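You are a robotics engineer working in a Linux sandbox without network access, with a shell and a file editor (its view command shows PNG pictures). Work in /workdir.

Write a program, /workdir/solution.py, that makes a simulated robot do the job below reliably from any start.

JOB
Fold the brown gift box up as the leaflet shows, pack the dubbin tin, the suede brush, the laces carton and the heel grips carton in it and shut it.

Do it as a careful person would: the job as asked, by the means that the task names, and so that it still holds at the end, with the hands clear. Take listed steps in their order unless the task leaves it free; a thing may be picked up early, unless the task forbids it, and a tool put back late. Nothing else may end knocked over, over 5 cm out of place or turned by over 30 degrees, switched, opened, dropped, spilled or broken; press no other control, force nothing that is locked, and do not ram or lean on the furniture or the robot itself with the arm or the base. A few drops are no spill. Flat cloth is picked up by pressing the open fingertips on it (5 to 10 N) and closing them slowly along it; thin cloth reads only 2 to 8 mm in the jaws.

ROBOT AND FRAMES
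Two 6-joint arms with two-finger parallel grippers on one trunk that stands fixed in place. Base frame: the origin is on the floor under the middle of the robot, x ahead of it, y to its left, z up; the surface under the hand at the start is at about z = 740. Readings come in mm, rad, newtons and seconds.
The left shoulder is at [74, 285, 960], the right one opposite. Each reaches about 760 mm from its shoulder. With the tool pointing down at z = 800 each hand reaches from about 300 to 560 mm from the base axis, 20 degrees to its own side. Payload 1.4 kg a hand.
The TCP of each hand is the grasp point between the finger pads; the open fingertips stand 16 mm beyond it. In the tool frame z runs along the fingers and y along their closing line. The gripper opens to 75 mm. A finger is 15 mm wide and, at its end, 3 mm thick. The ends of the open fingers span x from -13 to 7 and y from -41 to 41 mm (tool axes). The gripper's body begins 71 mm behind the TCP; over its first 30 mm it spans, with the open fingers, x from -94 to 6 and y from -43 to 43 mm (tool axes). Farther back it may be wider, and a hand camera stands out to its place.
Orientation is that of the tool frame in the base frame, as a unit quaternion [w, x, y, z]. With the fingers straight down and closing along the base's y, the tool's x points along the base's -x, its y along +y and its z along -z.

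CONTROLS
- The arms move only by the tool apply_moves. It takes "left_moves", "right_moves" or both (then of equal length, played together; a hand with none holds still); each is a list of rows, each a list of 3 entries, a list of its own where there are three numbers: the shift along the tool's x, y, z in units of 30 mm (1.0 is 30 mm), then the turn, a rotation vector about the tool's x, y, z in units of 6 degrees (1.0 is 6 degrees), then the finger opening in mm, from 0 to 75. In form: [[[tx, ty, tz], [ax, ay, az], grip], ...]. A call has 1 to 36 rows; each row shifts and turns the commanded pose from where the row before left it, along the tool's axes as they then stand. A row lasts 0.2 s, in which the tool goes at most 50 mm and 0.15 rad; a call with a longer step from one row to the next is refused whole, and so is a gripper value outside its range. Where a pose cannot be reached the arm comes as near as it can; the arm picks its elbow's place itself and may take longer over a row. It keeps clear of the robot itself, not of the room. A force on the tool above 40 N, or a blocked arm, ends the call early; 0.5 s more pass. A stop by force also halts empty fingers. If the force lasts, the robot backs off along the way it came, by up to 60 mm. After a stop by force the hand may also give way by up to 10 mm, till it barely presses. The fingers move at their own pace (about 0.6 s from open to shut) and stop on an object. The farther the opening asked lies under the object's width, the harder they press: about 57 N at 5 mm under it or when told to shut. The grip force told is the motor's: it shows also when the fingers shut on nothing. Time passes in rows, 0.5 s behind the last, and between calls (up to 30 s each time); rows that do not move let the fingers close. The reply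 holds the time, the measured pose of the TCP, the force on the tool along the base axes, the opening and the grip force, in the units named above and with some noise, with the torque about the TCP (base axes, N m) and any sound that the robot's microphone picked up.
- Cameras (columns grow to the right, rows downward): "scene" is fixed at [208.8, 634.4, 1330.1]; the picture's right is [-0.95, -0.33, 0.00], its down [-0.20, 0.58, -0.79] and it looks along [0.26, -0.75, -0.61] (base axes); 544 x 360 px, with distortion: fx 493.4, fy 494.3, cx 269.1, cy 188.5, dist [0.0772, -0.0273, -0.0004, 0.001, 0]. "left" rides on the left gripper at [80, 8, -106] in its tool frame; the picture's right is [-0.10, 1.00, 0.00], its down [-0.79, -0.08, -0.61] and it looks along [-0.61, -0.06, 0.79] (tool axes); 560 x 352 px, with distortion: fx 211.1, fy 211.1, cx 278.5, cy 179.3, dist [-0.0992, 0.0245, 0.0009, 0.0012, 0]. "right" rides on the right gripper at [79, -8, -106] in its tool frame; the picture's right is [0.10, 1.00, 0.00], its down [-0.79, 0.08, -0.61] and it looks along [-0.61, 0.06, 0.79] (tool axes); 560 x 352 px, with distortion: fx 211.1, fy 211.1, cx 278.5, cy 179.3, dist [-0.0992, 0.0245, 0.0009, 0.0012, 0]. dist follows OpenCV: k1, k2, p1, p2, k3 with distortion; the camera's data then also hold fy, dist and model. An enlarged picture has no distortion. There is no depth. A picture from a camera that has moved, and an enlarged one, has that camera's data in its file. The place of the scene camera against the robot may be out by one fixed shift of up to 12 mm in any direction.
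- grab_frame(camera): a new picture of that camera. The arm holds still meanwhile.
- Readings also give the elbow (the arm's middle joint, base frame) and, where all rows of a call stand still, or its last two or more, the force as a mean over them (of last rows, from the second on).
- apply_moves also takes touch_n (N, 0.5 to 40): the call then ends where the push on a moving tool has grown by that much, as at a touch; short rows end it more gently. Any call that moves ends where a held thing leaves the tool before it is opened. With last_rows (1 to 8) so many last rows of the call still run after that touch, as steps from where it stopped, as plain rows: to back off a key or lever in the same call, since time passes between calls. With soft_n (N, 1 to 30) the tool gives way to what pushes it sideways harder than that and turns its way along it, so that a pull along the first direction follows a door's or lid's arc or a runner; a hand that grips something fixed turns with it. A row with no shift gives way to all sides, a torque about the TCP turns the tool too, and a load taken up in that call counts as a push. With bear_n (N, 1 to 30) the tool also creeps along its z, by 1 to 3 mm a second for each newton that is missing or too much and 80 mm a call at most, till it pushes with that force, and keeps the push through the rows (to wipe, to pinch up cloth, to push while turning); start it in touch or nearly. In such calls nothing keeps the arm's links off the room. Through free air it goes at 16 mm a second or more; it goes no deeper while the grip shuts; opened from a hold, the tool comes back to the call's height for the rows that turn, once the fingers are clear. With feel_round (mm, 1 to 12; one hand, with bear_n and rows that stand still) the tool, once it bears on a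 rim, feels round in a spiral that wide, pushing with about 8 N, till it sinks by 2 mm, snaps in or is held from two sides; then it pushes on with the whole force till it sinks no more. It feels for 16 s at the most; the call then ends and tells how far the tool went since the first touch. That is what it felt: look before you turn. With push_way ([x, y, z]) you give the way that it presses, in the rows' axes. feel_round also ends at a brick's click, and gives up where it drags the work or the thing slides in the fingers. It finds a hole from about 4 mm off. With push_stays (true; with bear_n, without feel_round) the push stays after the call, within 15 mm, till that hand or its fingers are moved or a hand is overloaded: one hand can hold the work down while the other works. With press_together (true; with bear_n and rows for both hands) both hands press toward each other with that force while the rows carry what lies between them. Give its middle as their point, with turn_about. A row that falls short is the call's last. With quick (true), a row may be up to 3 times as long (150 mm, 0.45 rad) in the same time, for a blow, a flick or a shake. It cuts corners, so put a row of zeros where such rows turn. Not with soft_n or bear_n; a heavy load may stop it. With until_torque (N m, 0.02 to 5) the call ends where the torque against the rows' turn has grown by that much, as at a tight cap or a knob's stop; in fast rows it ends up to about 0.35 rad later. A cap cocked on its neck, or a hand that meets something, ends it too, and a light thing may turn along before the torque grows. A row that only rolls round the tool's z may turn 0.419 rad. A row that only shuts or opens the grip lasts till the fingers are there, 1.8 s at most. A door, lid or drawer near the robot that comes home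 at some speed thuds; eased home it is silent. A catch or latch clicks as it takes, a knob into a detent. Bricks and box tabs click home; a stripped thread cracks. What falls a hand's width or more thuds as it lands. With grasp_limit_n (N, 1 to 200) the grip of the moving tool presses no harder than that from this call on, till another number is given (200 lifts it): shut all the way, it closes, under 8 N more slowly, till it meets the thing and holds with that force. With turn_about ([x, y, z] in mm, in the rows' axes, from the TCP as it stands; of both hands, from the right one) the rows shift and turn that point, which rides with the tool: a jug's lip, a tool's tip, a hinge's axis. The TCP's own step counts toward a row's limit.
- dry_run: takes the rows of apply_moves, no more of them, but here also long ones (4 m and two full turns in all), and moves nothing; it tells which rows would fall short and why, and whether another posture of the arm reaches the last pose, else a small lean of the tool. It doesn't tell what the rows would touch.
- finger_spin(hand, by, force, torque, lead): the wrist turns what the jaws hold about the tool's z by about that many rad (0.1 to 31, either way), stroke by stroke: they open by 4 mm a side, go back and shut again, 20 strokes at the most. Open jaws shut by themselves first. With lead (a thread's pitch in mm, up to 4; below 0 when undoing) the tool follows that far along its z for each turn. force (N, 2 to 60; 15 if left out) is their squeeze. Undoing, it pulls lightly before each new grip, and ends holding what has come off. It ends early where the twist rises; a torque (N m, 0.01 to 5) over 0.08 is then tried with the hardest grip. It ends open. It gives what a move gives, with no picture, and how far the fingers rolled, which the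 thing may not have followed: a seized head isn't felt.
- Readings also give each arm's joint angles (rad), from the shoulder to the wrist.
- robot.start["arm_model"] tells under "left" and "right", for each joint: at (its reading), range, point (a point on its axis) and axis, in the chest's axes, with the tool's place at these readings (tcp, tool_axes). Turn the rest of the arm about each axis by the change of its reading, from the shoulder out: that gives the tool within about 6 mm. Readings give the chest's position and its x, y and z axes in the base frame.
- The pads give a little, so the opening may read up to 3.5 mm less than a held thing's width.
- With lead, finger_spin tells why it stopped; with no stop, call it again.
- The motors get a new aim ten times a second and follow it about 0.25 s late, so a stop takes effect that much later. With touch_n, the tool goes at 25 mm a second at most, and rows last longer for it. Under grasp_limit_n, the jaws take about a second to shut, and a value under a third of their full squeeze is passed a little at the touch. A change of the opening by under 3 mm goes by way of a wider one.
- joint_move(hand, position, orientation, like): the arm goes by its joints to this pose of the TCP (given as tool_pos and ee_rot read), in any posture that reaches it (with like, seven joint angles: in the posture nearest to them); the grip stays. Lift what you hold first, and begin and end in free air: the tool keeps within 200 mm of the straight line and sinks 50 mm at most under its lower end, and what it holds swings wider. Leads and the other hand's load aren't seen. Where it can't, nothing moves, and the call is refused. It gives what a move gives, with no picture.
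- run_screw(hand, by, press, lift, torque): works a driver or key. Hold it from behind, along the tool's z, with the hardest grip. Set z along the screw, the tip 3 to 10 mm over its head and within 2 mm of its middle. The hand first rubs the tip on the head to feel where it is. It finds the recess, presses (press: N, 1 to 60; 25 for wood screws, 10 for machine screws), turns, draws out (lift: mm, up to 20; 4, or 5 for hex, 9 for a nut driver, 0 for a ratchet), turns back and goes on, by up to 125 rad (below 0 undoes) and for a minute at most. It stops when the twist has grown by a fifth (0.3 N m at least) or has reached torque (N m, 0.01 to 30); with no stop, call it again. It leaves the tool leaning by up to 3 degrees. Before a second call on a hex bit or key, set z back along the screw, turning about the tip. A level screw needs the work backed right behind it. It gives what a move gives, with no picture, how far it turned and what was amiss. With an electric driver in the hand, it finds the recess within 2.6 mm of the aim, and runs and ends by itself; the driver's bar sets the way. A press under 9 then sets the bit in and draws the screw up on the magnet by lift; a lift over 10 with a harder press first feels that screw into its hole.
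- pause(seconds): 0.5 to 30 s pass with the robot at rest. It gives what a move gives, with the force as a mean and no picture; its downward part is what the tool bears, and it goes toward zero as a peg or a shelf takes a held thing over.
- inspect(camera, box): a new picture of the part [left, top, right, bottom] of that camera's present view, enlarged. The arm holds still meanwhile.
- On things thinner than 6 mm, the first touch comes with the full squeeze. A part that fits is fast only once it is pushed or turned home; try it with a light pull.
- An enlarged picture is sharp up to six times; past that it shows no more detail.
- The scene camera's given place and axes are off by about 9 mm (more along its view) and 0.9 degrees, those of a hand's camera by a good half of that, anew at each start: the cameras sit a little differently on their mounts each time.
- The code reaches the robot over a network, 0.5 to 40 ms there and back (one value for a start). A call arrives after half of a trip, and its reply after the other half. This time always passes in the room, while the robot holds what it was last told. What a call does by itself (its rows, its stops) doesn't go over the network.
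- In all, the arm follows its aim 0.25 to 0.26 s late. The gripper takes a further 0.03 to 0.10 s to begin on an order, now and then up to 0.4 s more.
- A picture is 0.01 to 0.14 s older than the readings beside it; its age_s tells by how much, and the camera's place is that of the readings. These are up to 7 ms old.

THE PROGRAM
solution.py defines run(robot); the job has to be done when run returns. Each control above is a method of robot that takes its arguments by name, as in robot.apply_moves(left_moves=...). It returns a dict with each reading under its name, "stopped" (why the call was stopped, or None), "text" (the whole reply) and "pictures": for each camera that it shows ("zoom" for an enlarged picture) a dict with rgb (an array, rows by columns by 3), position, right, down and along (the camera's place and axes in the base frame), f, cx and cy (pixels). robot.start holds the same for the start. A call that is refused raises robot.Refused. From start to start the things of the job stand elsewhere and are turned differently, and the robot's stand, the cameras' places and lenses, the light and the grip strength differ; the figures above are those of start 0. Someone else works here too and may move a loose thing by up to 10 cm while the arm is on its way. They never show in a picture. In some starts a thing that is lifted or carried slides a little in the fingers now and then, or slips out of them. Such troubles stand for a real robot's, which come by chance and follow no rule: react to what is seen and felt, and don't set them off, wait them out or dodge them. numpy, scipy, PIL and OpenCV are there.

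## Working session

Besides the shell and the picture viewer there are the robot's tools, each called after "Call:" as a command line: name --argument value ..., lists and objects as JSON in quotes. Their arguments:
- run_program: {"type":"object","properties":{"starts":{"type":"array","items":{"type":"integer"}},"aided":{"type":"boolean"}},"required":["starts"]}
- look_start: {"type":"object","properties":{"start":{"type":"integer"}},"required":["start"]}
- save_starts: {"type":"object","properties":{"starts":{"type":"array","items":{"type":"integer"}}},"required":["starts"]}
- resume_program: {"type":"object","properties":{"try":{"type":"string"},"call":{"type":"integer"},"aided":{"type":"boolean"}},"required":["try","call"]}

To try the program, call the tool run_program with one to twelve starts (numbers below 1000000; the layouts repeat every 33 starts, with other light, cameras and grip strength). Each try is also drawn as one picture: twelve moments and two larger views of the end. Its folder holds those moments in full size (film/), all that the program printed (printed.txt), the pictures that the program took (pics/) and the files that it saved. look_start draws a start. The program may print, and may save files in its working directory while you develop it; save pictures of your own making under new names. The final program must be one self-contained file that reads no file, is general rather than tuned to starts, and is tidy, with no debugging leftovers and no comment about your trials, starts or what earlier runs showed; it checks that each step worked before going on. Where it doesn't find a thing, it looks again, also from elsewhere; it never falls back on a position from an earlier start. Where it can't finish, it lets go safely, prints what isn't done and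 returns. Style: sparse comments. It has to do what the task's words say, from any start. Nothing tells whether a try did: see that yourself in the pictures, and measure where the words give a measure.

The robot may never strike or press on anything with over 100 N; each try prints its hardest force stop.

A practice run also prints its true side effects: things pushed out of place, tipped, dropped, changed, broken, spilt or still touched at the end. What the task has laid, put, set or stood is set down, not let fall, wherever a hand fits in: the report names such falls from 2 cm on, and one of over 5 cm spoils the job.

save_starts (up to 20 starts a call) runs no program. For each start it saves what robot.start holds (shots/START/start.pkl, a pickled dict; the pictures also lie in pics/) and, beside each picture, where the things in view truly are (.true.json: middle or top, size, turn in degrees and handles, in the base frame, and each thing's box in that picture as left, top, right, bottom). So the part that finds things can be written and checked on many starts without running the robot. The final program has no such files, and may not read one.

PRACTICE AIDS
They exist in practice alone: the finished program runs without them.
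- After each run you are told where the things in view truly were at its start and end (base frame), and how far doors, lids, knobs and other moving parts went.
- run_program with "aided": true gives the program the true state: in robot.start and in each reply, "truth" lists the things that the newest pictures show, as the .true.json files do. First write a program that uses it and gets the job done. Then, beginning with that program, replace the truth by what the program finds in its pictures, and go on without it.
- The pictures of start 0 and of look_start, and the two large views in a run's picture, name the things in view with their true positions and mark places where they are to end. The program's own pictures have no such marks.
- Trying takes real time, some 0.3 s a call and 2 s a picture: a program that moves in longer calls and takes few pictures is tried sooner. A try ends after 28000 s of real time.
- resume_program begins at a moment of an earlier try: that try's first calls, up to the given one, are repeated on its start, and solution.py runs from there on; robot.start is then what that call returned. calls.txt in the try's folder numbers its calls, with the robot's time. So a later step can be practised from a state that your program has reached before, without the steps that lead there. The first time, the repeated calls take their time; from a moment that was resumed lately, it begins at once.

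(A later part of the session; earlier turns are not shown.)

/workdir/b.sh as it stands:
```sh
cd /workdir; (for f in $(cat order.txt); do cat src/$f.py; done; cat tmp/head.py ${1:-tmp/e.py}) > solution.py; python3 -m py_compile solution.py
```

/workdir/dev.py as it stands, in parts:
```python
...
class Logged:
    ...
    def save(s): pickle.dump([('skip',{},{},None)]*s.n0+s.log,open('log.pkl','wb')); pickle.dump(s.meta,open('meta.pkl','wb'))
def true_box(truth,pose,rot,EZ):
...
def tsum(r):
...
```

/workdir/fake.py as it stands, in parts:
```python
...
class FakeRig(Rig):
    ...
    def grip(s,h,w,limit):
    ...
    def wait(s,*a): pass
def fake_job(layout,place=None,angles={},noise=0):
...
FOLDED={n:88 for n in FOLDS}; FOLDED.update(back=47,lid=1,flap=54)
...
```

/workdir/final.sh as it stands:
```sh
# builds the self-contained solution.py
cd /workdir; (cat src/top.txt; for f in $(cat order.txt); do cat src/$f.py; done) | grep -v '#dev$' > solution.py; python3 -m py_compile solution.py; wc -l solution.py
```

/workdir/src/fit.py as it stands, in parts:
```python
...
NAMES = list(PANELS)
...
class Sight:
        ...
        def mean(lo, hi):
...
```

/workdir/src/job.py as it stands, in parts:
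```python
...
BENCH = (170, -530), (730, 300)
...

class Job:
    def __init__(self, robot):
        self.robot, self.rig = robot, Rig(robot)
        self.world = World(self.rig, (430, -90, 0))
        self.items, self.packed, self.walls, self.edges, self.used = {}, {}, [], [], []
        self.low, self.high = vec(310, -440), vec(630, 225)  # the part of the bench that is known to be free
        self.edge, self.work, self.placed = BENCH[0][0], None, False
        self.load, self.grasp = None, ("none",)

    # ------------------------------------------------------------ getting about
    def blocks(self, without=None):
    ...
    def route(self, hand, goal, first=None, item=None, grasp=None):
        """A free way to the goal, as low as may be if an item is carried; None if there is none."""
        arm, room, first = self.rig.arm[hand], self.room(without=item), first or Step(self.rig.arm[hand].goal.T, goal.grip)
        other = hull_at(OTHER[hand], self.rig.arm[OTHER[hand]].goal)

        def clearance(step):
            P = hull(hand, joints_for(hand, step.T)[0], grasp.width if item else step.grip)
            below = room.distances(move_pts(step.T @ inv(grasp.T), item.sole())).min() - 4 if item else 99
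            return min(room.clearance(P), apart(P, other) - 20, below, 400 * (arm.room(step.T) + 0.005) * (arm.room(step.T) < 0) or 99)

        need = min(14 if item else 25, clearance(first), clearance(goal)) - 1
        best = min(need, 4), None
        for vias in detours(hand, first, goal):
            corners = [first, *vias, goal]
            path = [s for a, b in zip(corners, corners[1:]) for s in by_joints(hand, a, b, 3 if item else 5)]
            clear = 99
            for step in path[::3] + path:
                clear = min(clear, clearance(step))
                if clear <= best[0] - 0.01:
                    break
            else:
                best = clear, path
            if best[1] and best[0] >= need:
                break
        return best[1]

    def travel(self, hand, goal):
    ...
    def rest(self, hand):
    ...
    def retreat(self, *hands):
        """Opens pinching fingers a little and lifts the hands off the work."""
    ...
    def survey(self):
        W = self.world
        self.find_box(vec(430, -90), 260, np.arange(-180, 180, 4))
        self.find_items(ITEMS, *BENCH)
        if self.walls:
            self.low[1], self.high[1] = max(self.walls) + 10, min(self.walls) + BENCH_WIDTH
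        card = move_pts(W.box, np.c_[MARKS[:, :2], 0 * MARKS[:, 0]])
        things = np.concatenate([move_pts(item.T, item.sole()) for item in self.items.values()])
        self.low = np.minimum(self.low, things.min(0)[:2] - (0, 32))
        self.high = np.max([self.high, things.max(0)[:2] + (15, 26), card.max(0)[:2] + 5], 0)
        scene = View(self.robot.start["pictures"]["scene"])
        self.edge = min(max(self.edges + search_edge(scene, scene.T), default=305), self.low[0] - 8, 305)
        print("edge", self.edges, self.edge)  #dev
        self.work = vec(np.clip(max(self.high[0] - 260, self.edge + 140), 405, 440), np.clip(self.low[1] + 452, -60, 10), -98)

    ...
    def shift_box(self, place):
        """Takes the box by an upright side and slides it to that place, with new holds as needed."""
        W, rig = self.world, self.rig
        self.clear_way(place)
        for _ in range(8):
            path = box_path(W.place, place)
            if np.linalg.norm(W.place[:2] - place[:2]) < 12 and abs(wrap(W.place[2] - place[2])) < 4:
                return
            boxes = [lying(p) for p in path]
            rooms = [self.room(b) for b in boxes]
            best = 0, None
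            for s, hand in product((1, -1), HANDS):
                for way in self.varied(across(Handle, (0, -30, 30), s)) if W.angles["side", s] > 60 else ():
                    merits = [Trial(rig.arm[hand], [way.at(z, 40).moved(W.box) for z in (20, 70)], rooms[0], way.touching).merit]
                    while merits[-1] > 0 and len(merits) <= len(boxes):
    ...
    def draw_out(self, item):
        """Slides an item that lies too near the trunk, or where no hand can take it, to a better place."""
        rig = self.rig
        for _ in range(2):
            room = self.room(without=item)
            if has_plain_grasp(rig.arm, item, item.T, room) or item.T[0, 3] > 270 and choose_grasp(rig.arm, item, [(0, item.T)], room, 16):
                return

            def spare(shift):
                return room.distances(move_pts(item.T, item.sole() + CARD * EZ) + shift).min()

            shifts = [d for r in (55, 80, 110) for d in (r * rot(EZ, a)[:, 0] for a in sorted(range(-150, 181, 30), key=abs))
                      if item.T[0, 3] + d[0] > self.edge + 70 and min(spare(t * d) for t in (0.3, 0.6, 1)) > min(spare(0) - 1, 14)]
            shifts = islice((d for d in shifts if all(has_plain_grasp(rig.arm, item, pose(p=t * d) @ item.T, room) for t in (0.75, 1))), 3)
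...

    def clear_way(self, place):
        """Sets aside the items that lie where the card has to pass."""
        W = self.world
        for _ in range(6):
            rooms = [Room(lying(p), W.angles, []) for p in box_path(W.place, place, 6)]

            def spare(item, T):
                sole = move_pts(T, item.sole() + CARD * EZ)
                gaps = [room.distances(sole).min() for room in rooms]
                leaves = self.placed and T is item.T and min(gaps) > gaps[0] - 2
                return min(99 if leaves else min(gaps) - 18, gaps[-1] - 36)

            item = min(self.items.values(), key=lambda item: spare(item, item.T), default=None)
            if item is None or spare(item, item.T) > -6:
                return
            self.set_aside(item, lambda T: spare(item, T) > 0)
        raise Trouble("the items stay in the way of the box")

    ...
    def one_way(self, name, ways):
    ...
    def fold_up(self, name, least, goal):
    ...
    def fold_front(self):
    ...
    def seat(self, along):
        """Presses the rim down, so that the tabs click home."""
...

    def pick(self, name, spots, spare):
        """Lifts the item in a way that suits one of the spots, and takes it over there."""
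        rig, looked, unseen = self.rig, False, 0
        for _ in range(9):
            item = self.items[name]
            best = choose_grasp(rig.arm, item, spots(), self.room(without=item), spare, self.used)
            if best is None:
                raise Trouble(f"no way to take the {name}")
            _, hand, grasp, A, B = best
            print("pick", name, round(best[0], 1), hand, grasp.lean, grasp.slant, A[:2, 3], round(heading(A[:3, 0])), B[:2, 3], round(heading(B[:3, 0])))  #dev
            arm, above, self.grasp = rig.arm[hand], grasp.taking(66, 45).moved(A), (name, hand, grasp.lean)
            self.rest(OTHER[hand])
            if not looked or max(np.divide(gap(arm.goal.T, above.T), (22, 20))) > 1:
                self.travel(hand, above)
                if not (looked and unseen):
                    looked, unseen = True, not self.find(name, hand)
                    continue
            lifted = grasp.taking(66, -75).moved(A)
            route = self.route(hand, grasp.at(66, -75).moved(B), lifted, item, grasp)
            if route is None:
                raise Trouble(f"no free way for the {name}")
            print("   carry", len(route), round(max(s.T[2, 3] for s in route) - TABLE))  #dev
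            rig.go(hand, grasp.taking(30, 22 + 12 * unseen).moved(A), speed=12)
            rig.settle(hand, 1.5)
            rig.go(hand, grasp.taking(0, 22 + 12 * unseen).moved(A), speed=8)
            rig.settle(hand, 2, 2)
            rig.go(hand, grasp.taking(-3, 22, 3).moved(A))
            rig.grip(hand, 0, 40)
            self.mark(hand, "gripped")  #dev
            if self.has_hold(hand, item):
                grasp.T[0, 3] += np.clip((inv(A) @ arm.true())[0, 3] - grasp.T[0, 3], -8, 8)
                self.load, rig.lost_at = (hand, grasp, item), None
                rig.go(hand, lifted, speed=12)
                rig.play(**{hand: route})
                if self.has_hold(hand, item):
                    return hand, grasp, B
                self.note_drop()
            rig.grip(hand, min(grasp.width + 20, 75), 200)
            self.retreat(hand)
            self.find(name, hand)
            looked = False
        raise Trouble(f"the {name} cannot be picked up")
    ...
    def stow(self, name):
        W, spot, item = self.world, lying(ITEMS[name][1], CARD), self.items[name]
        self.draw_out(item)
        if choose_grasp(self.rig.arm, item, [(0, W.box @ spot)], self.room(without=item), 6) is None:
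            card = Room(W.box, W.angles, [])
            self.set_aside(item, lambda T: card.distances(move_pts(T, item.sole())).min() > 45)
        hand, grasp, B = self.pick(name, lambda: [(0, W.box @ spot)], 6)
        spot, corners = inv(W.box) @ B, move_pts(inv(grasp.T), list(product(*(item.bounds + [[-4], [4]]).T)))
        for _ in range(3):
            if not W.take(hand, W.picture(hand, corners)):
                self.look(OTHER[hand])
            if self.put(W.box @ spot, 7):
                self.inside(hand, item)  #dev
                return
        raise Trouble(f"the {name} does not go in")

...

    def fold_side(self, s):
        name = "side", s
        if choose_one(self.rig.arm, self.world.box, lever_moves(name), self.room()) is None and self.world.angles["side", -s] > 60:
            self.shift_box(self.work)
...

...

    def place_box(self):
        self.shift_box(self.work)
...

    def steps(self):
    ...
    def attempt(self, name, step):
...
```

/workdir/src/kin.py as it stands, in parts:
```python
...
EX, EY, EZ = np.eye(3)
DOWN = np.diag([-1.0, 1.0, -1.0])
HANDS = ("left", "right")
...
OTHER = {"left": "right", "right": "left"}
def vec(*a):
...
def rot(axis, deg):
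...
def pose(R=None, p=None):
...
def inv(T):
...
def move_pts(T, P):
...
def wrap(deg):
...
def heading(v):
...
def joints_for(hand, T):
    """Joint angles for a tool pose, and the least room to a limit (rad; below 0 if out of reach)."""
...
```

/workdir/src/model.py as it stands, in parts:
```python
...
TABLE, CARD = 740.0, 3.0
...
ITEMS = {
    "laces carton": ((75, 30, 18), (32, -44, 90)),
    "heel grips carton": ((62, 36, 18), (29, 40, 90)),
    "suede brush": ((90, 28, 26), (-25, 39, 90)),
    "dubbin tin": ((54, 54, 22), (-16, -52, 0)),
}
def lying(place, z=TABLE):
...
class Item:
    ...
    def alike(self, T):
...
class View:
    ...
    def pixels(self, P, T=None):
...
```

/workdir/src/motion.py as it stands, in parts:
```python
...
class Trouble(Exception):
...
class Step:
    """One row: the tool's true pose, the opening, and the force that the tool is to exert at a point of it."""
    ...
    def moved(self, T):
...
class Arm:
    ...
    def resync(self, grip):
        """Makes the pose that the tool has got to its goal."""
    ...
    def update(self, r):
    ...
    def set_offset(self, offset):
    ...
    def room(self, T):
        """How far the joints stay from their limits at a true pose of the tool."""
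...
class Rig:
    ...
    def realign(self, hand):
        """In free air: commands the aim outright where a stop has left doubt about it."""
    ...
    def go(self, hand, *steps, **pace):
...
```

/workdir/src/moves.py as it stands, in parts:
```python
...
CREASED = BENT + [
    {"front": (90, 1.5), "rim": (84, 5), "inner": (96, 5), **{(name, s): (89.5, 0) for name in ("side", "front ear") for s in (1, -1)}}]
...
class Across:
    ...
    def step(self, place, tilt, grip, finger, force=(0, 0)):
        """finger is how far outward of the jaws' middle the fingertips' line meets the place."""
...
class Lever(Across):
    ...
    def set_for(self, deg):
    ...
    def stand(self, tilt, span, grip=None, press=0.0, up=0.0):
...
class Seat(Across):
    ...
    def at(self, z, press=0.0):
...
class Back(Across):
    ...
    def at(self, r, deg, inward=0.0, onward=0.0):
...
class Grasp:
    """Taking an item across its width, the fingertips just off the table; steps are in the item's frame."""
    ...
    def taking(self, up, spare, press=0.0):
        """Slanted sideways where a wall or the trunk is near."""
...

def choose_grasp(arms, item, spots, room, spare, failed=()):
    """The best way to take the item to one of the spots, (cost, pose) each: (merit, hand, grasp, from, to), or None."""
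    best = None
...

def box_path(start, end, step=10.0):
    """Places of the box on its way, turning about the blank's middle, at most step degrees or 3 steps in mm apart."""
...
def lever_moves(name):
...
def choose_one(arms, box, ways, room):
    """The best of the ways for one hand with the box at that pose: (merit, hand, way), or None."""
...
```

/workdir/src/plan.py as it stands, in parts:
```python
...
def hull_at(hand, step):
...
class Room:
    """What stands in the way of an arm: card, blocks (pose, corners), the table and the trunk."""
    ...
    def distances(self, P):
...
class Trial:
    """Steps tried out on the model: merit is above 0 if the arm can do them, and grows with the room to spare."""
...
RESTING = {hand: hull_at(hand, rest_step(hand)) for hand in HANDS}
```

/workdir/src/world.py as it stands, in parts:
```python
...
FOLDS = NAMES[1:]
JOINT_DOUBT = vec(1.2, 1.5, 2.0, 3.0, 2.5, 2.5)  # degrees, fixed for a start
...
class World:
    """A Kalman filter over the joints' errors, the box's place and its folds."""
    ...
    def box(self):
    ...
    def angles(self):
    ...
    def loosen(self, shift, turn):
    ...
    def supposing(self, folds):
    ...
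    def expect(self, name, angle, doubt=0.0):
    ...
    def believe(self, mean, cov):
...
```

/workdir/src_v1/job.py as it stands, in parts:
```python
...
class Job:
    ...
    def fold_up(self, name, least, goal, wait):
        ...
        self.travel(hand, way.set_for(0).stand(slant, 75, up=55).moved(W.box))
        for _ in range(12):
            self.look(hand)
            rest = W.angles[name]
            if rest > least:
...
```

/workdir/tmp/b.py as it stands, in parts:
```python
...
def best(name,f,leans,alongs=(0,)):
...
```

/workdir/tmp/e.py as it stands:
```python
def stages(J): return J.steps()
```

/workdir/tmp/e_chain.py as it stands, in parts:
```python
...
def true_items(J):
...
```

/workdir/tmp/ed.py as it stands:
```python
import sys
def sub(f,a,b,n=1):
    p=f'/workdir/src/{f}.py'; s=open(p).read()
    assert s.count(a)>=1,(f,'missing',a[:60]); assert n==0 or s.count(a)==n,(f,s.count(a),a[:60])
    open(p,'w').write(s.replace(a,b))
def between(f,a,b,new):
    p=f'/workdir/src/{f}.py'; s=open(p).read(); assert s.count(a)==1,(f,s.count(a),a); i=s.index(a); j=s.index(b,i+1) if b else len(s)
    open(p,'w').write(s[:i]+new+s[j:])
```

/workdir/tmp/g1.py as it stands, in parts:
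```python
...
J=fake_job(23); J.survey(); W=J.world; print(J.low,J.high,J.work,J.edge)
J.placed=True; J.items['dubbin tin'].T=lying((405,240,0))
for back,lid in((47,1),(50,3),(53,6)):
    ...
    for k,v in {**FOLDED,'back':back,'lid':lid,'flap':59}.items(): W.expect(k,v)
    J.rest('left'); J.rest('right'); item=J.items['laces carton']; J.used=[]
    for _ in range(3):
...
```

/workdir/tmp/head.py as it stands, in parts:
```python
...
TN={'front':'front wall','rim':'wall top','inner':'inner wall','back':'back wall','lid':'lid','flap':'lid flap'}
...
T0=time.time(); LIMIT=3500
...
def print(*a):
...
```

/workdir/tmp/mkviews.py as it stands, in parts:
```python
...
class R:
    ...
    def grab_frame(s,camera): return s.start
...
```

```bash
cd /workdir; cat lib.py | head -20; cat dev.py | cut -c1-200 | head -50; cat > tmp/p1.py <<'E'
from ed import *
between("moves","def choose_grasp(","def box_path(",'''def grasps(arms, item, spots, room, spare, failed=()):
    """The ways to take the item to one of the spots, (cost, pose) each, best first: (merit, hand, grasp, from, to)."""
    for slants in ((0,), (-9, 9), (-17, 17)):
        found = []
        for hand, lean, slant in product(HANDS, (0, -12, 15, -25, 30, -38, 45), slants):
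            grasp = Grasp(item, lean, slant)

            def merit(step, T, opening):
                return Trial(arms[hand], [step(z, opening).moved(T) for z in (0, 35, 66)], room, ["base"], 0).merit

            starts = [(m, T) for T in item.alike(item.T) if (m := merit(grasp.taking, T, 20)) > 0]
            ends = [(m, cost, T) for cost, spot in spots if starts for T in item.alike(spot) if (m := merit(grasp.at, T, spare)) > 0]
            for (m, A), (n, cost, B) in product(starts, ends):
                roll = abs(joints_for(hand, A @ grasp.T)[0] - joints_for(hand, B @ grasp.T)[0])[5]
                found.append(((m + n) / 2 - cost - 0.12 * abs(lean) - roll - 4 * failed.count((item.name, hand, lean)), hand, grasp, A, B))
        yield from sorted(found, key=lambda way: -way[0])


''')
sub("job","item.T[0, 3] > 270 and choose_grasp(rig.arm, item, [(0, item.T)], room, 16):","item.T[0, 3] > 270 and any(grasps(rig.arm, item, [(0, item.T)], room, 16)):")
sub("job","        other = hull_at(OTHER[hand], self.rig.arm[OTHER[hand]].goal)\n","        other = RESTING[OTHER[hand]] if item else hull_at(OTHER[hand], self.rig.arm[OTHER[hand]].goal)\n")
sub("job",'''    def pick(self, name, spots, spare):
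''','''    def transfer(self, item, spots, spare):
        """The best grasp for which there is a free way to one of the spots: (hand, grasp, from, to, way), or None."""
        for _, hand, grasp, A, B in islice(grasps(self.rig.arm, item, spots, self.room(without=item), spare, self.used), 5):
            route = self.route(hand, grasp.at(66, -75).moved(B), grasp.taking(66, -75).moved(A), item, grasp)
            if route:
                return hand, grasp, A, B, route
        return None

    def pick(self, name, spots, spare):
''')
sub("job",'''            best = choose_grasp(rig.arm, item, spots(), self.room(without=item), spare, self.used)
''','''            best = self.transfer(item, spots(), spare)
''')
sub("job",'''            _, hand, grasp, A, B = best
            print("pick", name, round(best[0], 1), hand,''','''            hand, grasp, A, B, route = best
            print("pick", name, hand,''')
sub("job",'''            lifted = grasp.taking(66, -75).moved(A)
            route = self.route(hand, grasp.at(66, -75).moved(B), lifted, item, grasp)
            if route is None:
                raise Trouble(f"no free way for the {name}")
''','')
sub("job","                rig.go(hand, lifted, speed=12)\n","                rig.go(hand, grasp.taking(66, -75).moved(A), speed=12)\n")
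sub("job",'''        if choose_grasp(self.rig.arm, item, [(0, W.box @ spot)], self.room(without=item), 6) is None:
''','''        if self.transfer(item, [(0, W.box @ spot)], 6) is None:
''')
E
./py tmp/p1.py; cat > tmp/g2.py <<'E'
from fake import *
import io,contextlib
def one(seed):
    rng=np.random.default_rng(seed)
    with contextlib.redirect_stdout(io.StringIO()): J=fake_job(23); J.survey()
    J.placed=True; J.items['dubbin tin'].T=lying((405,240,0)); J.world=W=World(J.rig,(425+rng.normal()*4,10+rng.normal()*4,-102+rng.normal()))
    for k,v in {**FOLDED,'back':rng.uniform(47,57),'lid':rng.uniform(0,6),'flap':59}.items(): W.expect(k,v)
    for h in HANDS: J.rig.arm[h].set_offset(np.radians(JOINT_DOUBT*rng.normal(size=6)))
    item=J.items['laces carton']; out=[]
    for m,hand,grasp,A,B in islice(grasps(J.rig.arm,item,[(0,W.box@lying(ITEMS['laces carton'][1],CARD))],J.room(without=item),6),4):
        t=time.time(); r=J.route(hand,grasp.at(66,-75).moved(B),grasp.taking(66,-75).moved(A),item,grasp)
        out.append((round(m,1),hand[0],grasp.lean,grasp.slant,round(heading(A[:3,0])),round(heading(B[:3,0])),r and round(max(s.T[2,3] for s in r)-TABLE),round(time.time()-t,1)))
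    print(seed,round(W.angles['back']),np.degrees(J.rig.arm['right'].offset).round(1),str(out).replace('np.float64',''),flush=True)
for s in range(14): one(s)
E
sh b.sh; timeout 100 ./py tmp/g2.py 2>&1 | cut -c1-260
```

```text
import sys,pickle,time,glob,os,json; sys.path.insert(0,'/workdir')
for _f in open('/workdir/order.txt').read().split(): exec(compile(open(f'/workdir/src/{_f}.py').read(),_f,'exec'))
from dev import *
from PIL import Image
def rdpose(r,h):
    w,x,y,z=r[h+'_ee_rot']; return pose(Rotation.from_quat([x,y,z,w]).as_matrix(),r[h+'_tool_pos'])
def draw(v,cam,angles,im=None,col=(0,255,255),sc=1):
    im=cv2.resize(v.rgb,None,fx=sc,fy=sc,interpolation=cv2.INTER_CUBIC) if im is None else im
    s=Sight(v,cam,angles,1)
    for p,f,c in zip(s.px,s.face,s.crease):
        cv2.circle(im,tuple((((p+.5)*sc-.5)*16).astype(int).tolist()),int(16*1.0),(255,0,0) if f else (0,0,255) if c else col,-1,cv2.LINE_AA,4)
    return im
def sheet(ims,ncol,fn='/workdir/tmp/m.png'):
    h=max(i.shape[0] for i in ims); w=max(i.shape[1] for i in ims); nr=(len(ims)+ncol-1)//ncol
    M=np.zeros((nr*h,ncol*w,3),np.uint8)
    for k,i in enumerate(ims): M[k//ncol*h:k//ncol*h+i.shape[0],k%ncol*w:k%ncol*w+i.shape[1]]=i
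    Image.fromarray(M).save(fn)
def hand_views(L):
    last=None
    for i,(n,kw,r,C) in enumerate(L):
"""Development harness: logs every call."""
import pickle, atexit, time
import numpy as np
np.set_printoptions(precision=1,suppress=True,linewidth=170)
class Logged:
    def __init__(s,robot):
        s.r=robot; s.start=robot.start; s.Refused=robot.Refused; s.log=[('start',{},robot.start,None)]; s.extra=None; s.n=0; s.n0=0; s.meta={}
    def __getattr__(s,name):
        f=getattr(s.r,name)
        def call(**kw):
            s.n+=1
            r=f(**kw)
            s.log.append((name,kw,r,s.extra() if s.extra else None)); return r
        return call
    def save(s): pickle.dump([('skip',{},{},None)]*s.n0+s.log,open('log.pkl','wb')); pickle.dump(s.meta,open('meta.pkl','wb'))
def true_box(truth,pose,rot,EZ):
    b=[t for t in truth if t['name']=='brown gift box']
    if not b: return None
    b=b[0]
    return pose(rot(EZ,b['yaw']+90),(b['centre'][0],b['centre'][1],740))
SHORT={'left side':'Ls','right side':'Rs','left front ear':'Lfe','right front ear':'Rfe','left back ear':'Lbe','right back ear':'Rbe','front wall':'fw','wall top':'wt','inner wall':'iw','back wall':'b
def tsum(r):
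    out=[]
    for t in r.get('truth') or []:
        n=t['name']
        if n=='brown gift box': out.append(f"box{[int(x) for x in t['centre']]}y{t['yaw']+90:.0f}t{t['tilt']}")
        elif n.startswith('brown') and 'now' in t and abs(t['now'])>0.5: out.append(f"{SHORT[n[15:]]}={t['now']:.0f}")
    return ' '.join(out)
0 47 [ 0.  -3.5 -0.4 -3.7 -1.8 -1.4] [((3.8), 'r', -12, 0, 49, -11, 205, 0.4), ((6.3), 'r', -12, -9, 49, -11, 205, 3.0), ((6.3), 'r', -12, -17, 49, -11, None, 3.3), ((5.3), 'r', 0, -17, 49, -11, 209, 0.4)]
1 56 [ 0.7 -1.1 -0.3 -1.4  1.5  0.1] [((4.2), 'r', -12, 0, 49, -12, 210, 0.1), ((6.7), 'r', -12, -9, 49, -12, 244, 0.5), ((6.7), 'r', -12, -17, 49, -12, 244, 0.6), ((5.3), 'r', 0, -17, 49, -12, 218, 0.1)]
2 48 [-0.4 -0.5 -1.6  1.4 -0.2  1.4] [((4.2), 'r', -12, 0, 49, -12, 210, 0.1), ((6.7), 'r', -12, -9, 49, -12, 210, 0.1), ((6.7), 'r', -12, -17, 49, -12, 244, 0.6), ((5.3), 'r', 0, -17, 49, -12, 217, 0.1)]
3 53 [-0.4 -0.4 -1.3 -3.2 -1.   1.2] [((3.9), 'r', -12, 0, 49, -12, 207, 0.3), ((6.4), 'r', -12, -9, 49, -12, 239, 2.5), ((6.4), 'r', -12, -17, 49, -12, 237, 3.4), ((5.3), 'r', 0, -17, 49, -12, 209, 0.4)]
4 48 [ 1.9  0.5  1.  -4.5  5.6 -4.8] [((3.6), 'r', -12, 0, 49, -10, 205, 0.4), ((-0.1), 'r', -12, 0, 49, 170, 210, 0.1), ((6.1), 'r', -12, -9, 49, -10, 205, 2.8), ((2.4), 'r', -12, -9, 49, 170, 210, 0.0)]
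5 50 [-1.5 -1.4  3.2  0.6 -4.3 -0.2] [((4.2), 'r', -12, 0, 49, -12, 210, 0.0), ((6.7), 'r', -12, -9, 49, -12, 210, 0.0), ((6.7), 'r', -12, -17, 49, -12, 244, 0.4), ((5.3), 'r', 0, -17, 49, -12, 216, 0.0)]
6 51 [ 0.7  0.3 -2.1 -2.5  0.9 -1.5] [((4.0), 'r', -12, 0, 49, -15, 241, 1.5), ((6.5), 'r', -12, -9, 49, -15, 248, 1.6), ((6.5), 'r', -12, -17, 49, -15, 255, 0.9), ((5.2), 'r', 0, -17, 49, -15, 217, 0.1)]
7 49 [ 0.4  0.2 -1.9 -0.1  1.7 -3.4] [((4.2), 'r', -12, 0, 49, -12, 210, 0.1), ((-0.0), 'r', -12, 0, 49, 168, 210, 0.1), ((6.7), 'r', -12, -9, 49, -12, 244, 0.5), ((2.4), 'r', -12, -9, 49, 168, 210, 0.0)]
8 55 [-0.1  1.3  3.  -2.   1.5 -0.1] [((4.2), 'r', -12, 0, 49, -13, 210, 0.0), ((6.7), 'r', -12, -9, 49, -13, 244, 0.5), ((6.7), 'r', -12, -17, 49, -13, 244, 0.5), ((5.2), 'r', 0, -17, 49, -13, 215, 0.1)]
9 55 [ 1.7 -0.1  5.   2.5  0.7 -1.6] [((4.2), 'r', -12, 0, 49, -14, 210, 0.0), ((6.7), 'r', -12, -9, 49, -14, 244, 0.5), ((6.7), 'r', -12, -17, 49, -14, 244, 0.5), ((5.2), 'r', 0, -17, 49, -14, 217, 0.0)]
10 48 [-1.  -0.5 -0.1 -2.9 -2.8  0.8] [((4.2), 'r', -12, 0, 49, -13, 205, 0.4), ((6.7), 'r', -12, -9, 49, -13, 238, 0.5), ((6.7), 'r', -12, -17, 49, -13, 239, 0.5), ((5.2), 'r', 0, -17, 49, -13, 216, 0.0)]
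11 47 [-0.1  1.  -0.3 -1.1  1.2  2.1] [((4.2), 'r', -12, 0, 49, -11, 210, 0.0), ((6.7), 'r', -12, -9, 49, -11, 210, 0.0), ((6.7), 'r', -12, -17, 49, -11, 211, 0.0), ((5.3), 'r', 0, -17, 49, -11, 216, 0.0)]
12 49 [ 0.6 -2.9  0.3 -2.7  4.4  2.2] [((4.0), 'r', -12, 0, 49, -11, 207, 0.3), ((6.5), 'r', -12, -9, 49, -11, 238, 0.5), ((6.5), 'r', -12, -17, 49, -11, 239, 0.6), ((5.3), 'r', 0, -17, 49, -11, 250, 0.1)]
13 50 [-0.4 -0.4  1.4  2.1 -1.2 -0.9] [((4.2), 'r', -12, 0, 49, -11, 210, 0.0), ((6.7), 'r', -12, -9, 49, -11, 210, 0.0), ((6.7), 'r', -12, -17, 49, -11, 244, 0.5), ((5.3), 'r', 0, -17, 49, -11, 217, 0.0)]
```

```bash
cd /workdir; cat > tmp/p2.py <<'E'
from ed import *
sub("job",'''    def clear_way(self, place):
        """Sets aside the items that lie where the card has to pass."""''','''    def clear_way(self, place, panel=None):
        """Sets aside the items that lie where the card has to pass, or too near that panel for a hand."""''')
sub("job",'''                return min(99 if leaves else min(gaps) - 18, gaps[-1] - 36)
''','''                beside = rooms[0].distances(sole)[NAMES.index(panel)].min() - 60 if panel else 99
                return min(99 if leaves else min(gaps) - 18, gaps[-1] - 36, beside)
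''')
between("job","    def fold_side(self, s):","    def place_box(self):",'''    def ease(self, name, place, blocks=None):
        """How well a hand gets at that panel with the box at that place; -99 if none does."""
        room = Room(lying(place), self.world.angles, self.blocks() if blocks is None else blocks)
        return (choose_one(self.rig.arm, lying(place), lever_moves(name), room) or [-99])[0]

    def fold_side(self, s):
        """Where no hand gets at the side, makes room beside it, or turns the box by the other side."""
        W, name = self.world, ("side", s)
        if self.ease(name, W.place) == -99 and self.ease(name, W.place, []) > -99:
            with suppress(Unplanned):
                self.clear_way(self.work, name)
        if self.ease(name, W.place) == -99 and W.angles["side", -s] > 60:
            self.clear_way(self.work)
            self.shift_box(max(box_path(self.origin, self.work)[::-1], key=lambda place: min(self.ease(name, place), 2)))
        self.fold_up(name, 80, 156)

    def fold_sides(self):
        W = self.world
        for s in sorted((1, -1), key=lambda s: -self.ease(("side", s), W.place) - 200 * (W.angles["side", s] > 8)):
            if W.angles["side", s] < 80:
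                self.fold_side(s)

''')
sub("job",'''class Job:
''','''class Unplanned(Trouble):
    """No way was found to do something; nothing has moved."""


class Job:
''')
sub("job",'raise Trouble(f"no way to take the {name}")','raise Unplanned(f"no way to take the {name}")')
sub("job","        self.edge, self.work, self.placed = BENCH[0][0], None, False\n","        self.edge, self.origin, self.work, self.placed = BENCH[0][0], None, None, False\n")
sub("job","        self.work = vec(np.clip(max(self.high[0] - 260","        self.origin = W.place\n        self.work = vec(np.clip(max(self.high[0] - 260")
sub("job","        for _ in range(8):\n            try:\n                if trouble:","        for _ in range(12):\n            try:\n                if trouble:")
E
./py tmp/p2.py; cat > tmp/f2.py <<'E'
from fake import *
import io,contextlib,traceback
from multiprocessing import Pool
def _strokes(J,name,least,goal):
    W=J.world; h,w=J.one_way(name,lever_moves(name)); J.travel(h,w.set_for(0).stand(-2,75,up=55).moved(W.box))
    W.expect(name,{'rim':12,'flap':56}.get(name,86)); return True
Job.strokes=_strokes
def _ffw(J):
    W=J.world; J.fold_up('rim',8,105); J.fold_front(); W.believe(*W.supposing(CREASED[1])); J.fold_front(); W.believe(*W.supposing(CREASED[-1])); J.seat(0); W.outcomes=[]
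Job.fold_front_wall=_ffw
def one(seed):
    s=seed%33; rng=np.random.default_rng(seed); J=fake_job(s); W=J.world; out=io.StringIO(); t=time.time(); res='ok'
    off=np.r_[JOINT_DOUBT*rng.normal(size=6),np.zeros(6),JOINT_DOUBT*rng.normal(size=6),np.zeros(6)]
    W.mean[:24]=off; W.mean[24:27]+=rng.normal(size=3)*(3,3,1); W.believe(W.mean,W.cov); J.true_wall+=rng.normal()*8
    for it in J.true_items.values(): it.T=pose(p=(*rng.normal(size=2)*4,0))@it.T
    with contextlib.redirect_stdout(out):
        for n,f in J.steps():
            try:
                if not J.attempt(n,f): res='FAILED '+n; break
            except Exception: res='CRASH '+traceback.format_exc()[-400:]; break
            if J.placed: W.mean[24:27]+=rng.normal(size=3)*(3,3,0.7)
            if 'back wall' in n: W.expect('back',rng.uniform(46,55)); W.expect('lid',rng.uniform(0,5))
    txt=out.getvalue(); open(f'tmp/fake/{seed}.txt','w').write(txt)
    tr=[l[10:] for l in txt.split('\n') if l.startswith('Could')]
    return f"{seed}({s}) {res} t={time.time()-t:.0f} {[(k,tr.count(k)) for k in dict.fromkeys(tr)]}"
if __name__=='__main__':
    a=[int(x) for x in sys.argv[1:]]
    for l in Pool(2).imap_unordered(one,range(*a) if len(a)==2 else a): print(l,flush=True)
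E
timeout 120 ./py tmp/f2.py 30 63 19 2>&1 | cut -c1-400
cat > tmp/e_r229.py <<'E'
def stages(J): return J.steps()
def alltruth(robot):
    T={}
    for r in (robot.grab_frame(camera='scene'),robot.grab_frame(camera='left'),robot.grab_frame(camera='right')):
        print(robot.n,tsum(r)); T.update({t['name']:t for t in r.get('truth') or []})
    return T
def run(robot):
    global T0; T0=time.time(); robot=Logged(robot); J=Job(robot); rig=J.rig; W=J.world
    try:
        T=alltruth(robot); B=true_box(T.values(),pose,rot,EZ)
        v=View(robot.grab_frame(camera='scene')['pictures']['scene']); c=v.pixels(B[:3,3]+(0,0,30))
        robot.inspect(camera='scene',box=[int(c[0]-75),int(c[1]-50),int(c[0]+75),int(min(c[1]+50,359))])
        W.mean[24:27]=B[0,3],B[1,3],heading(B[:3,0]); W.loosen(2,1)
        for k in FOLDS: W.expect(k,88)
        for k,n in TN.items():
            if 'brown gift box '+n in T: W.expect(k,T['brown gift box '+n]['now'])
        J.low,J.high,J.edge,J.placed,J.work=vec(300,-520),vec(680,225),285,True,vec(425,-60,-98)
        for h in HANDS: rig.arm[h].sure=False
        rig.wait(20); alltruth(robot)
        for h in HANDS:
            a=rig.arm[h]; a.resync(a.width); a.aim=a.read.copy(); rig.realign(h)
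        J.retreat(); W.expect('back',60); W.expect('lid',40)
        for h in HANDS: J.rest(h); rig.grip(h,75,200)
        T=alltruth(robot); B=true_box(T.values(),pose,rot,EZ); W.mean[24:27]=B[0,3],B[1,3],heading(B[:3,0])
        for k,n in TN.items():
            if 'brown gift box '+n in T: W.expect(k,T['brown gift box '+n]['now'])
        v=View(robot.grab_frame(camera='scene')['pictures']['scene']); c=v.pixels(B[:3,3]+(0,0,30))
        robot.inspect(camera='scene',box=[int(c[0]-75),int(c[1]-50),int(c[0]+75),int(min(c[1]+50,359))])
        for u,vv in((-140,30),(-140,-60)):
            with suppress(Trouble):
                J.travel('left',Step(W.box@pose(rot(EZ,90)@DOWN,(u,vv,100)),75)); print(robot.n+1,tsum(robot.grab_frame(camera='left')))
        for t in T.values():
            if t['name'] in ITEMS: print('lies',t['name'],move_pts(inv(B),t['centre']),round(wrap(t['yaw']-heading(B[:3,0]))),t['tilt'])
    except Exception: print(traceback.format_exc())
    finally: robot.save()
E
sh b.sh tmp/e_r229.py; (./py tmp/f2.py 33 132 > tmp/f2.out 2>&1 &)
```

```text
30(30) CRASH "job", line 280, in shift_box
lib.Trouble: the box does not get to its place

During handling of the above exception, another exception occurred:

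Traceback (most recent call last):
  File "/workdir/tmp/f2.py", line 19, in one
    if not J.attempt(n,f): res='FAILED '+n; break
           ~~~~~~~~~^^^^^
  File "job", line 908, in attempt
AttributeError: 'FakeRobot' object has no attribute 'Refused'
 t=6 []
63(30) ok t=11 []
19(19) CRASH "job", line 280, in shift_box
lib.Trouble: the box does not get to its place

During handling of the above exception, another exception occurred:

Traceback (most recent call last):
  File "/workdir/tmp/f2.py", line 19, in one
    if not J.attempt(n,f): res='FAILED '+n; break
           ~~~~~~~~~^^^^^
  File "job", line 908, in attempt
AttributeError: 'FakeRobot' object has no attribute 'Refused'
 t=6 []
```

Call:
resume_program --try "087_start229" --call 681 --aided true

```text
start 229: the program ran to its end; ended at 1424 s after 28 calls; force stops 1, the hardest at 40 N; side effects: none; picture: runs/088_start229/film.png
truly, at the start (base frame, mm): brown gift box middle [424.0, -169.0, 741.0], turned -121.0 degrees; dubbin tin middle [429.0, 171.0, 751.0], turned -45.0 degrees; brown gift box inside top [425.0, -170.0, 743.0], turned -121.0 degrees; suede brush middle [436.0, 85.0, 753.0], turned 176.0 degrees; laces carton middle [327.0, -486.0, 749.0], turned -23.0 degrees; heel grips carton middle [435.0, -456.0, 749.0], turned 135.0 degrees; brown gift box right side middle [361.0, -275.0, 741.0], turned to 0.0 degrees (shut 90.0, open 0.0); brown gift box right back ear middle [437.0, -320.0, 741.0], turned to 0.0 degrees (shut 90.0, open 0.0); brown gift box inner wall middle [305.0, -99.0, 741.0], turned to 0.0 degrees (shut 90.0, open 0.0); brown gift box left front ear middle [408.0, -17.0, 741.0], turned to -0.0 degrees (shut 90.0, open 0.0);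 brown gift box wall top middle [326.0, -111.0, 741.0], turned to -0.0 degrees (shut 90.0, open 0.0); brown gift box right front ear middle [283.0, -229.0, 741.0], turned to -0.0 degrees (shut 90.0, open 0.0); brown gift box right lid wing middle [518.0, -356.0, 741.0], turned to 0.0 degrees (shut 90.0, open 0.0); brown gift box front wall middle [347.0, -124.0, 741.0], turned to -0.0 degrees (shut 90.0, open 0.0); brown gift box back wall middle [501.0, -215.0, 741.0], turned to -0.0 degrees (shut 90.0, open 0.0); brown gift box lid middle [573.0, -258.0, 741.0], turned to -0.0 degrees (shut 90.0, open 0.0)
truly, at the end (base frame, mm): brown gift box middle [423.0, -31.0, 741.0], turned 166.0 degrees; dubbin tin middle [378.0, 0.0, 754.0], turned -59.0 degrees; brown gift box inside top [423.0, -33.0, 743.0], turned 166.0 degrees; suede brush middle [471.0, -16.0, 756.0], turned 167.0 degrees; laces carton middle [374.0, -58.0, 752.0], turned -14.0 degrees; heel grips carton middle [449.0, -75.0, 752.0], turned 166.0 degrees; brown gift box wall top middle [439.0, 31.0, 785.0], turned to 89.6 degrees (shut 90.0, open 0.0); brown gift box front wall middle [440.0, 34.0, 763.0], turned to 89.3 degrees (shut 90.0, open 0.0); brown gift box inner wall middle [438.0, 27.0, 763.0], turned to 89.4 degrees (shut 90.0, open 0.0); thumb nut middle [423.0, 262.0, 756.0], turned -90.0 degrees; brown gift box right side middle [325.0, -7.0, 763.0], turned to 89.1 degrees (shut 90.0, open 0.0); skate wheel middle [342.0, 277.0, 776.0], turned 0.0 degrees; toe stop middle [485.0, 262.0, 769.0], turned -90.0 degrees; yellow cone cushion middle [423.0, 317.0, 754.0], turned -90.0 degrees; brown gift box right lid wing middle [314.0, -69.0, 835.0], turned to 88.3 degrees (shut 90.0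, open 0.0); parts board middle [463.0, 317.0, 759.0], turned -90.0 degrees
truly, parts that move: brown gift box right side turns from 90 (shut) to 0 (open) degrees: 0 at the start, 0 to 139.9 on the way, 89.1 at the end; brown gift box right back ear turns from 90 (shut) to 0 (open) degrees: 0 at the start, -11.7 to 142.1 on the way, 86.1 at the end; brown gift box inner wall turns from 90 (shut) to 0 (open) degrees: 0 at the start, 0 to 110.3 on the way, 89.4 at the end; brown gift box left front ear turns from 90 (shut) to 0 (open) degrees: -0 at the start, -10 to 118.2 on the way, 89.5 at the end; brown gift box wall top turns from 90 (shut) to 0 (open) degrees: -0 at the start, -0.4 to 97.8 on the way, 89.6 at the end; brown gift box right front ear turns from 90 (shut) to 0 (open) degrees: -0 at the start, -11.7 to 143.1 on the way, 89.5 at the end; brown gift box right lid wing turns from 90 (shut) to 0 (open) degrees: 0 at the start, 0 to 151.5 on the way, 88.3 at the end; brown gift box front wall turns from 90 (shut) to 0 (open) degrees: -0 at the start, -1.3 to 92.4 on the way, 89.3 at the end
```

```bash
cd /workdir; cat runs/088_start229/dev.txt | cut -c1-250; ls runs/088_start229/pics; cat tmp/f2.out | cut -c1-250 | grep -v "^ \|^$\|^During\|^Traceback" | head -40; pgrep -f f2.py | wc -l
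```

```text
3 box[421, -41, 741]y255t0 bw=91 lid=86 flap=28 wt=90 Rbe=90 fw=89 iw=89 Lbe=90 Rfe=90 Rw=88
3 box[421, -41, 741]y255t0 bw=91 lid=86 flap=28 wt=90 Rbe=90 fw=89 iw=89 Lbe=90 Rfe=90 Rw=88
3 box[421, -41, 741]y255t0 bw=91 lid=86 flap=28 wt=90 Rbe=90 fw=89 Rw=88 Rs=89 Ls=89
9 box[421, -41, 741]y255t0 bw=91 lid=87 flap=16 wt=90 Rbe=90 fw=89 Rw=88 Rs=89 Ls=89
9 box[421, -41, 741]y255t0 bw=91 lid=87 flap=16 wt=90 Rbe=90 fw=89 Rw=88 Rs=89 Ls=89
9 box[421, -41, 741]y255t0 bw=91 lid=87 flap=16 wt=90 Rbe=90 fw=89 Rw=88 Rs=89 Ls=89
22 box[423, -31, 741]y256t0 Rw=88 lid=52
22 box[423, -31, 741]y256t0 Rw=88
22 box[423, -31, 741]y256t0 Rw=88
26 box[423, -31, 741]y256t0 wt=90 fw=89 iw=89 Ls=89 Rs=89 flap=32 Lw=88 lid=52
28 box[423, -31, 741]y256t0 wt=90 fw=89 iw=89 Rs=89 Rw=88
lies dubbin tin [-19.2 -51.2  14. ] 45 0
lies suede brush [-26.2  42.9  16. ] -89 0
lies laces carton [ 38.1 -41.   12. ] 90 0
lies heel grips carton [36.4 35.9 12. ] -90 0
739_scene.json
739_scene.png
740_left.json
740_left.png
741_right.json
741_right.png
742_scene.json
742_scene.png
743_zoom.json
743_zoom.png
745_scene.json
745_scene.png
746_left.json
746_left.png
747_right.json
747_right.png
758_scene.json
758_scene.png
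759_left.json
759_left.png
760_right.json
760_right.png
761_scene.json
761_scene.png
762_zoom.json
762_zoom.png
764_left.json
764_left.png
766_left.json
766_left.png
33(0) CRASH "job", line 280, in shift_box
lib.Trouble: the box does not get to its place
AttributeError: 'FakeRobot' object has no attribute 'Refused'
34(1) ok t=11 []
35(2) ok t=7 []
37(4) CRASH job", line 328, in set_aside
lib.Trouble: the laces carton does not get down
AttributeError: 'FakeRobot' object has no attribute 'Refused'
38(5) CRASH "job", line 280, in shift_box
lib.Trouble: the box does not get to its place
AttributeError: 'FakeRobot' object has no attribute 'Refused'
36(3) ok t=10 []
40(7) CRASH "job", line 328, in set_aside
lib.Trouble: the suede brush does not get down
AttributeError: 'FakeRobot' object has no attribute 'Refused'
41(8) CRASH job", line 328, in set_aside
lib.Trouble: the laces carton does not get down
AttributeError: 'FakeRobot' object has no attribute 'Refused'
42(9) CRASH "job", line 280, in shift_box
lib.Trouble: the box does not get to its place
AttributeError: 'FakeRobot' object has no attribute 'Refused'
39(6) ok t=14 []
43(10) CRASH ^^^^^^^^^^^^^^^^^^^^^^^^^^^^^^^^^^^^
lib.Trouble: the left hand cannot reach
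AttributeError: 'FakeRobot' object has no attribute 'Refused'
44(11) CRASH "job", line 280, in shift_box
lib.Trouble: the box does not get to its place
AttributeError: 'FakeRobot' object has no attribute 'Refused'
45(12) ok t=12 []
47(14) CRASH "job", line 328, in set_aside
lib.Trouble: the suede brush does not get down
AttributeError: 'FakeRobot' object has no attribute 'Refused'
46(13) ok t=14 []
48(15) CRASH "job", line 280, in shift_box
lib.Trouble: the box does not get to its place
AttributeError: 'FakeRobot' object has no attribute 'Refused'
50(17) CRASH ^^^^^^^^^^^^^^^^^^^^^^^^^^^^^^^^^^^^
lib.Trouble: the left hand cannot reach
AttributeError: 'FakeRobot' object has no attribute 'Refused'
49(16) CRASH   File "job", line 737, in stow
0
```

```bash
cd /workdir; sh final.sh; ./py tmp/lint.py; wc -l src/*.py solution.py; cat runs/088_start229/dev.txt 2>/dev/null | head -60; ls runs/088_start229 runs/088_start229/pics
```

```text
2502 solution.py
undefined set()
unused defs ['run']
unused attrs set()
unused consts set()
self attrs never set set()
long lines 1 151
   296 src/fit.py
   933 src/job.py
   115 src/kin.py
   123 src/model.py
   206 src/motion.py
   435 src/moves.py
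   129 src/plan.py
   164 src/search.py
   149 src/world.py
  2502 solution.py
  5052 total
3 box[421, -41, 741]y255t0 bw=91 lid=86 flap=28 wt=90 Rbe=90 fw=89 iw=89 Lbe=90 Rfe=90 Rw=88
3 box[421, -41, 741]y255t0 bw=91 lid=86 flap=28 wt=90 Rbe=90 fw=89 iw=89 Lbe=90 Rfe=90 Rw=88
3 box[421, -41, 741]y255t0 bw=91 lid=86 flap=28 wt=90 Rbe=90 fw=89 Rw=88 Rs=89 Ls=89
9 box[421, -41, 741]y255t0 bw=91 lid=87 flap=16 wt=90 Rbe=90 fw=89 Rw=88 Rs=89 Ls=89
9 box[421, -41, 741]y255t0 bw=91 lid=87 flap=16 wt=90 Rbe=90 fw=89 Rw=88 Rs=89 Ls=89
9 box[421, -41, 741]y255t0 bw=91 lid=87 flap=16 wt=90 Rbe=90 fw=89 Rw=88 Rs=89 Ls=89
22 box[423, -31, 741]y256t0 Rw=88 lid=52
22 box[423, -31, 741]y256t0 Rw=88
22 box[423, -31, 741]y256t0 Rw=88
26 box[423, -31, 741]y256t0 wt=90 fw=89 iw=89 Ls=89 Rs=89 flap=32 Lw=88 lid=52
28 box[423, -31, 741]y256t0 wt=90 fw=89 iw=89 Rs=89 Rw=88
lies dubbin tin [-19.2 -51.2  14. ] 45 0
lies suede brush [-26.2  42.9  16. ] -89 0
lies laces carton [ 38.1 -41.   12. ] 90 0
lies heel grips carton [36.4 35.9 12. ] -90 0
runs/088_start229:
calls.txt
dev.txt
film
film.png
log.pkl
meta.pkl
pics
printed.txt
solution.py

runs/088_start229/pics:
739_scene.json
739_scene.png
740_left.json
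740_left.png
741_right.json
741_right.png
742_scene.json
742_scene.png
743_zoom.json
743_zoom.png
745_scene.json
745_scene.png
746_left.json
746_left.png
747_right.json
747_right.png
758_scene.json
758_scene.png
759_left.json
759_left.png
760_right.json
760_right.png
761_scene.json
761_scene.png
762_zoom.json
762_zoom.png
764_left.json
764_left.png
766_left.json
766_left.png
```

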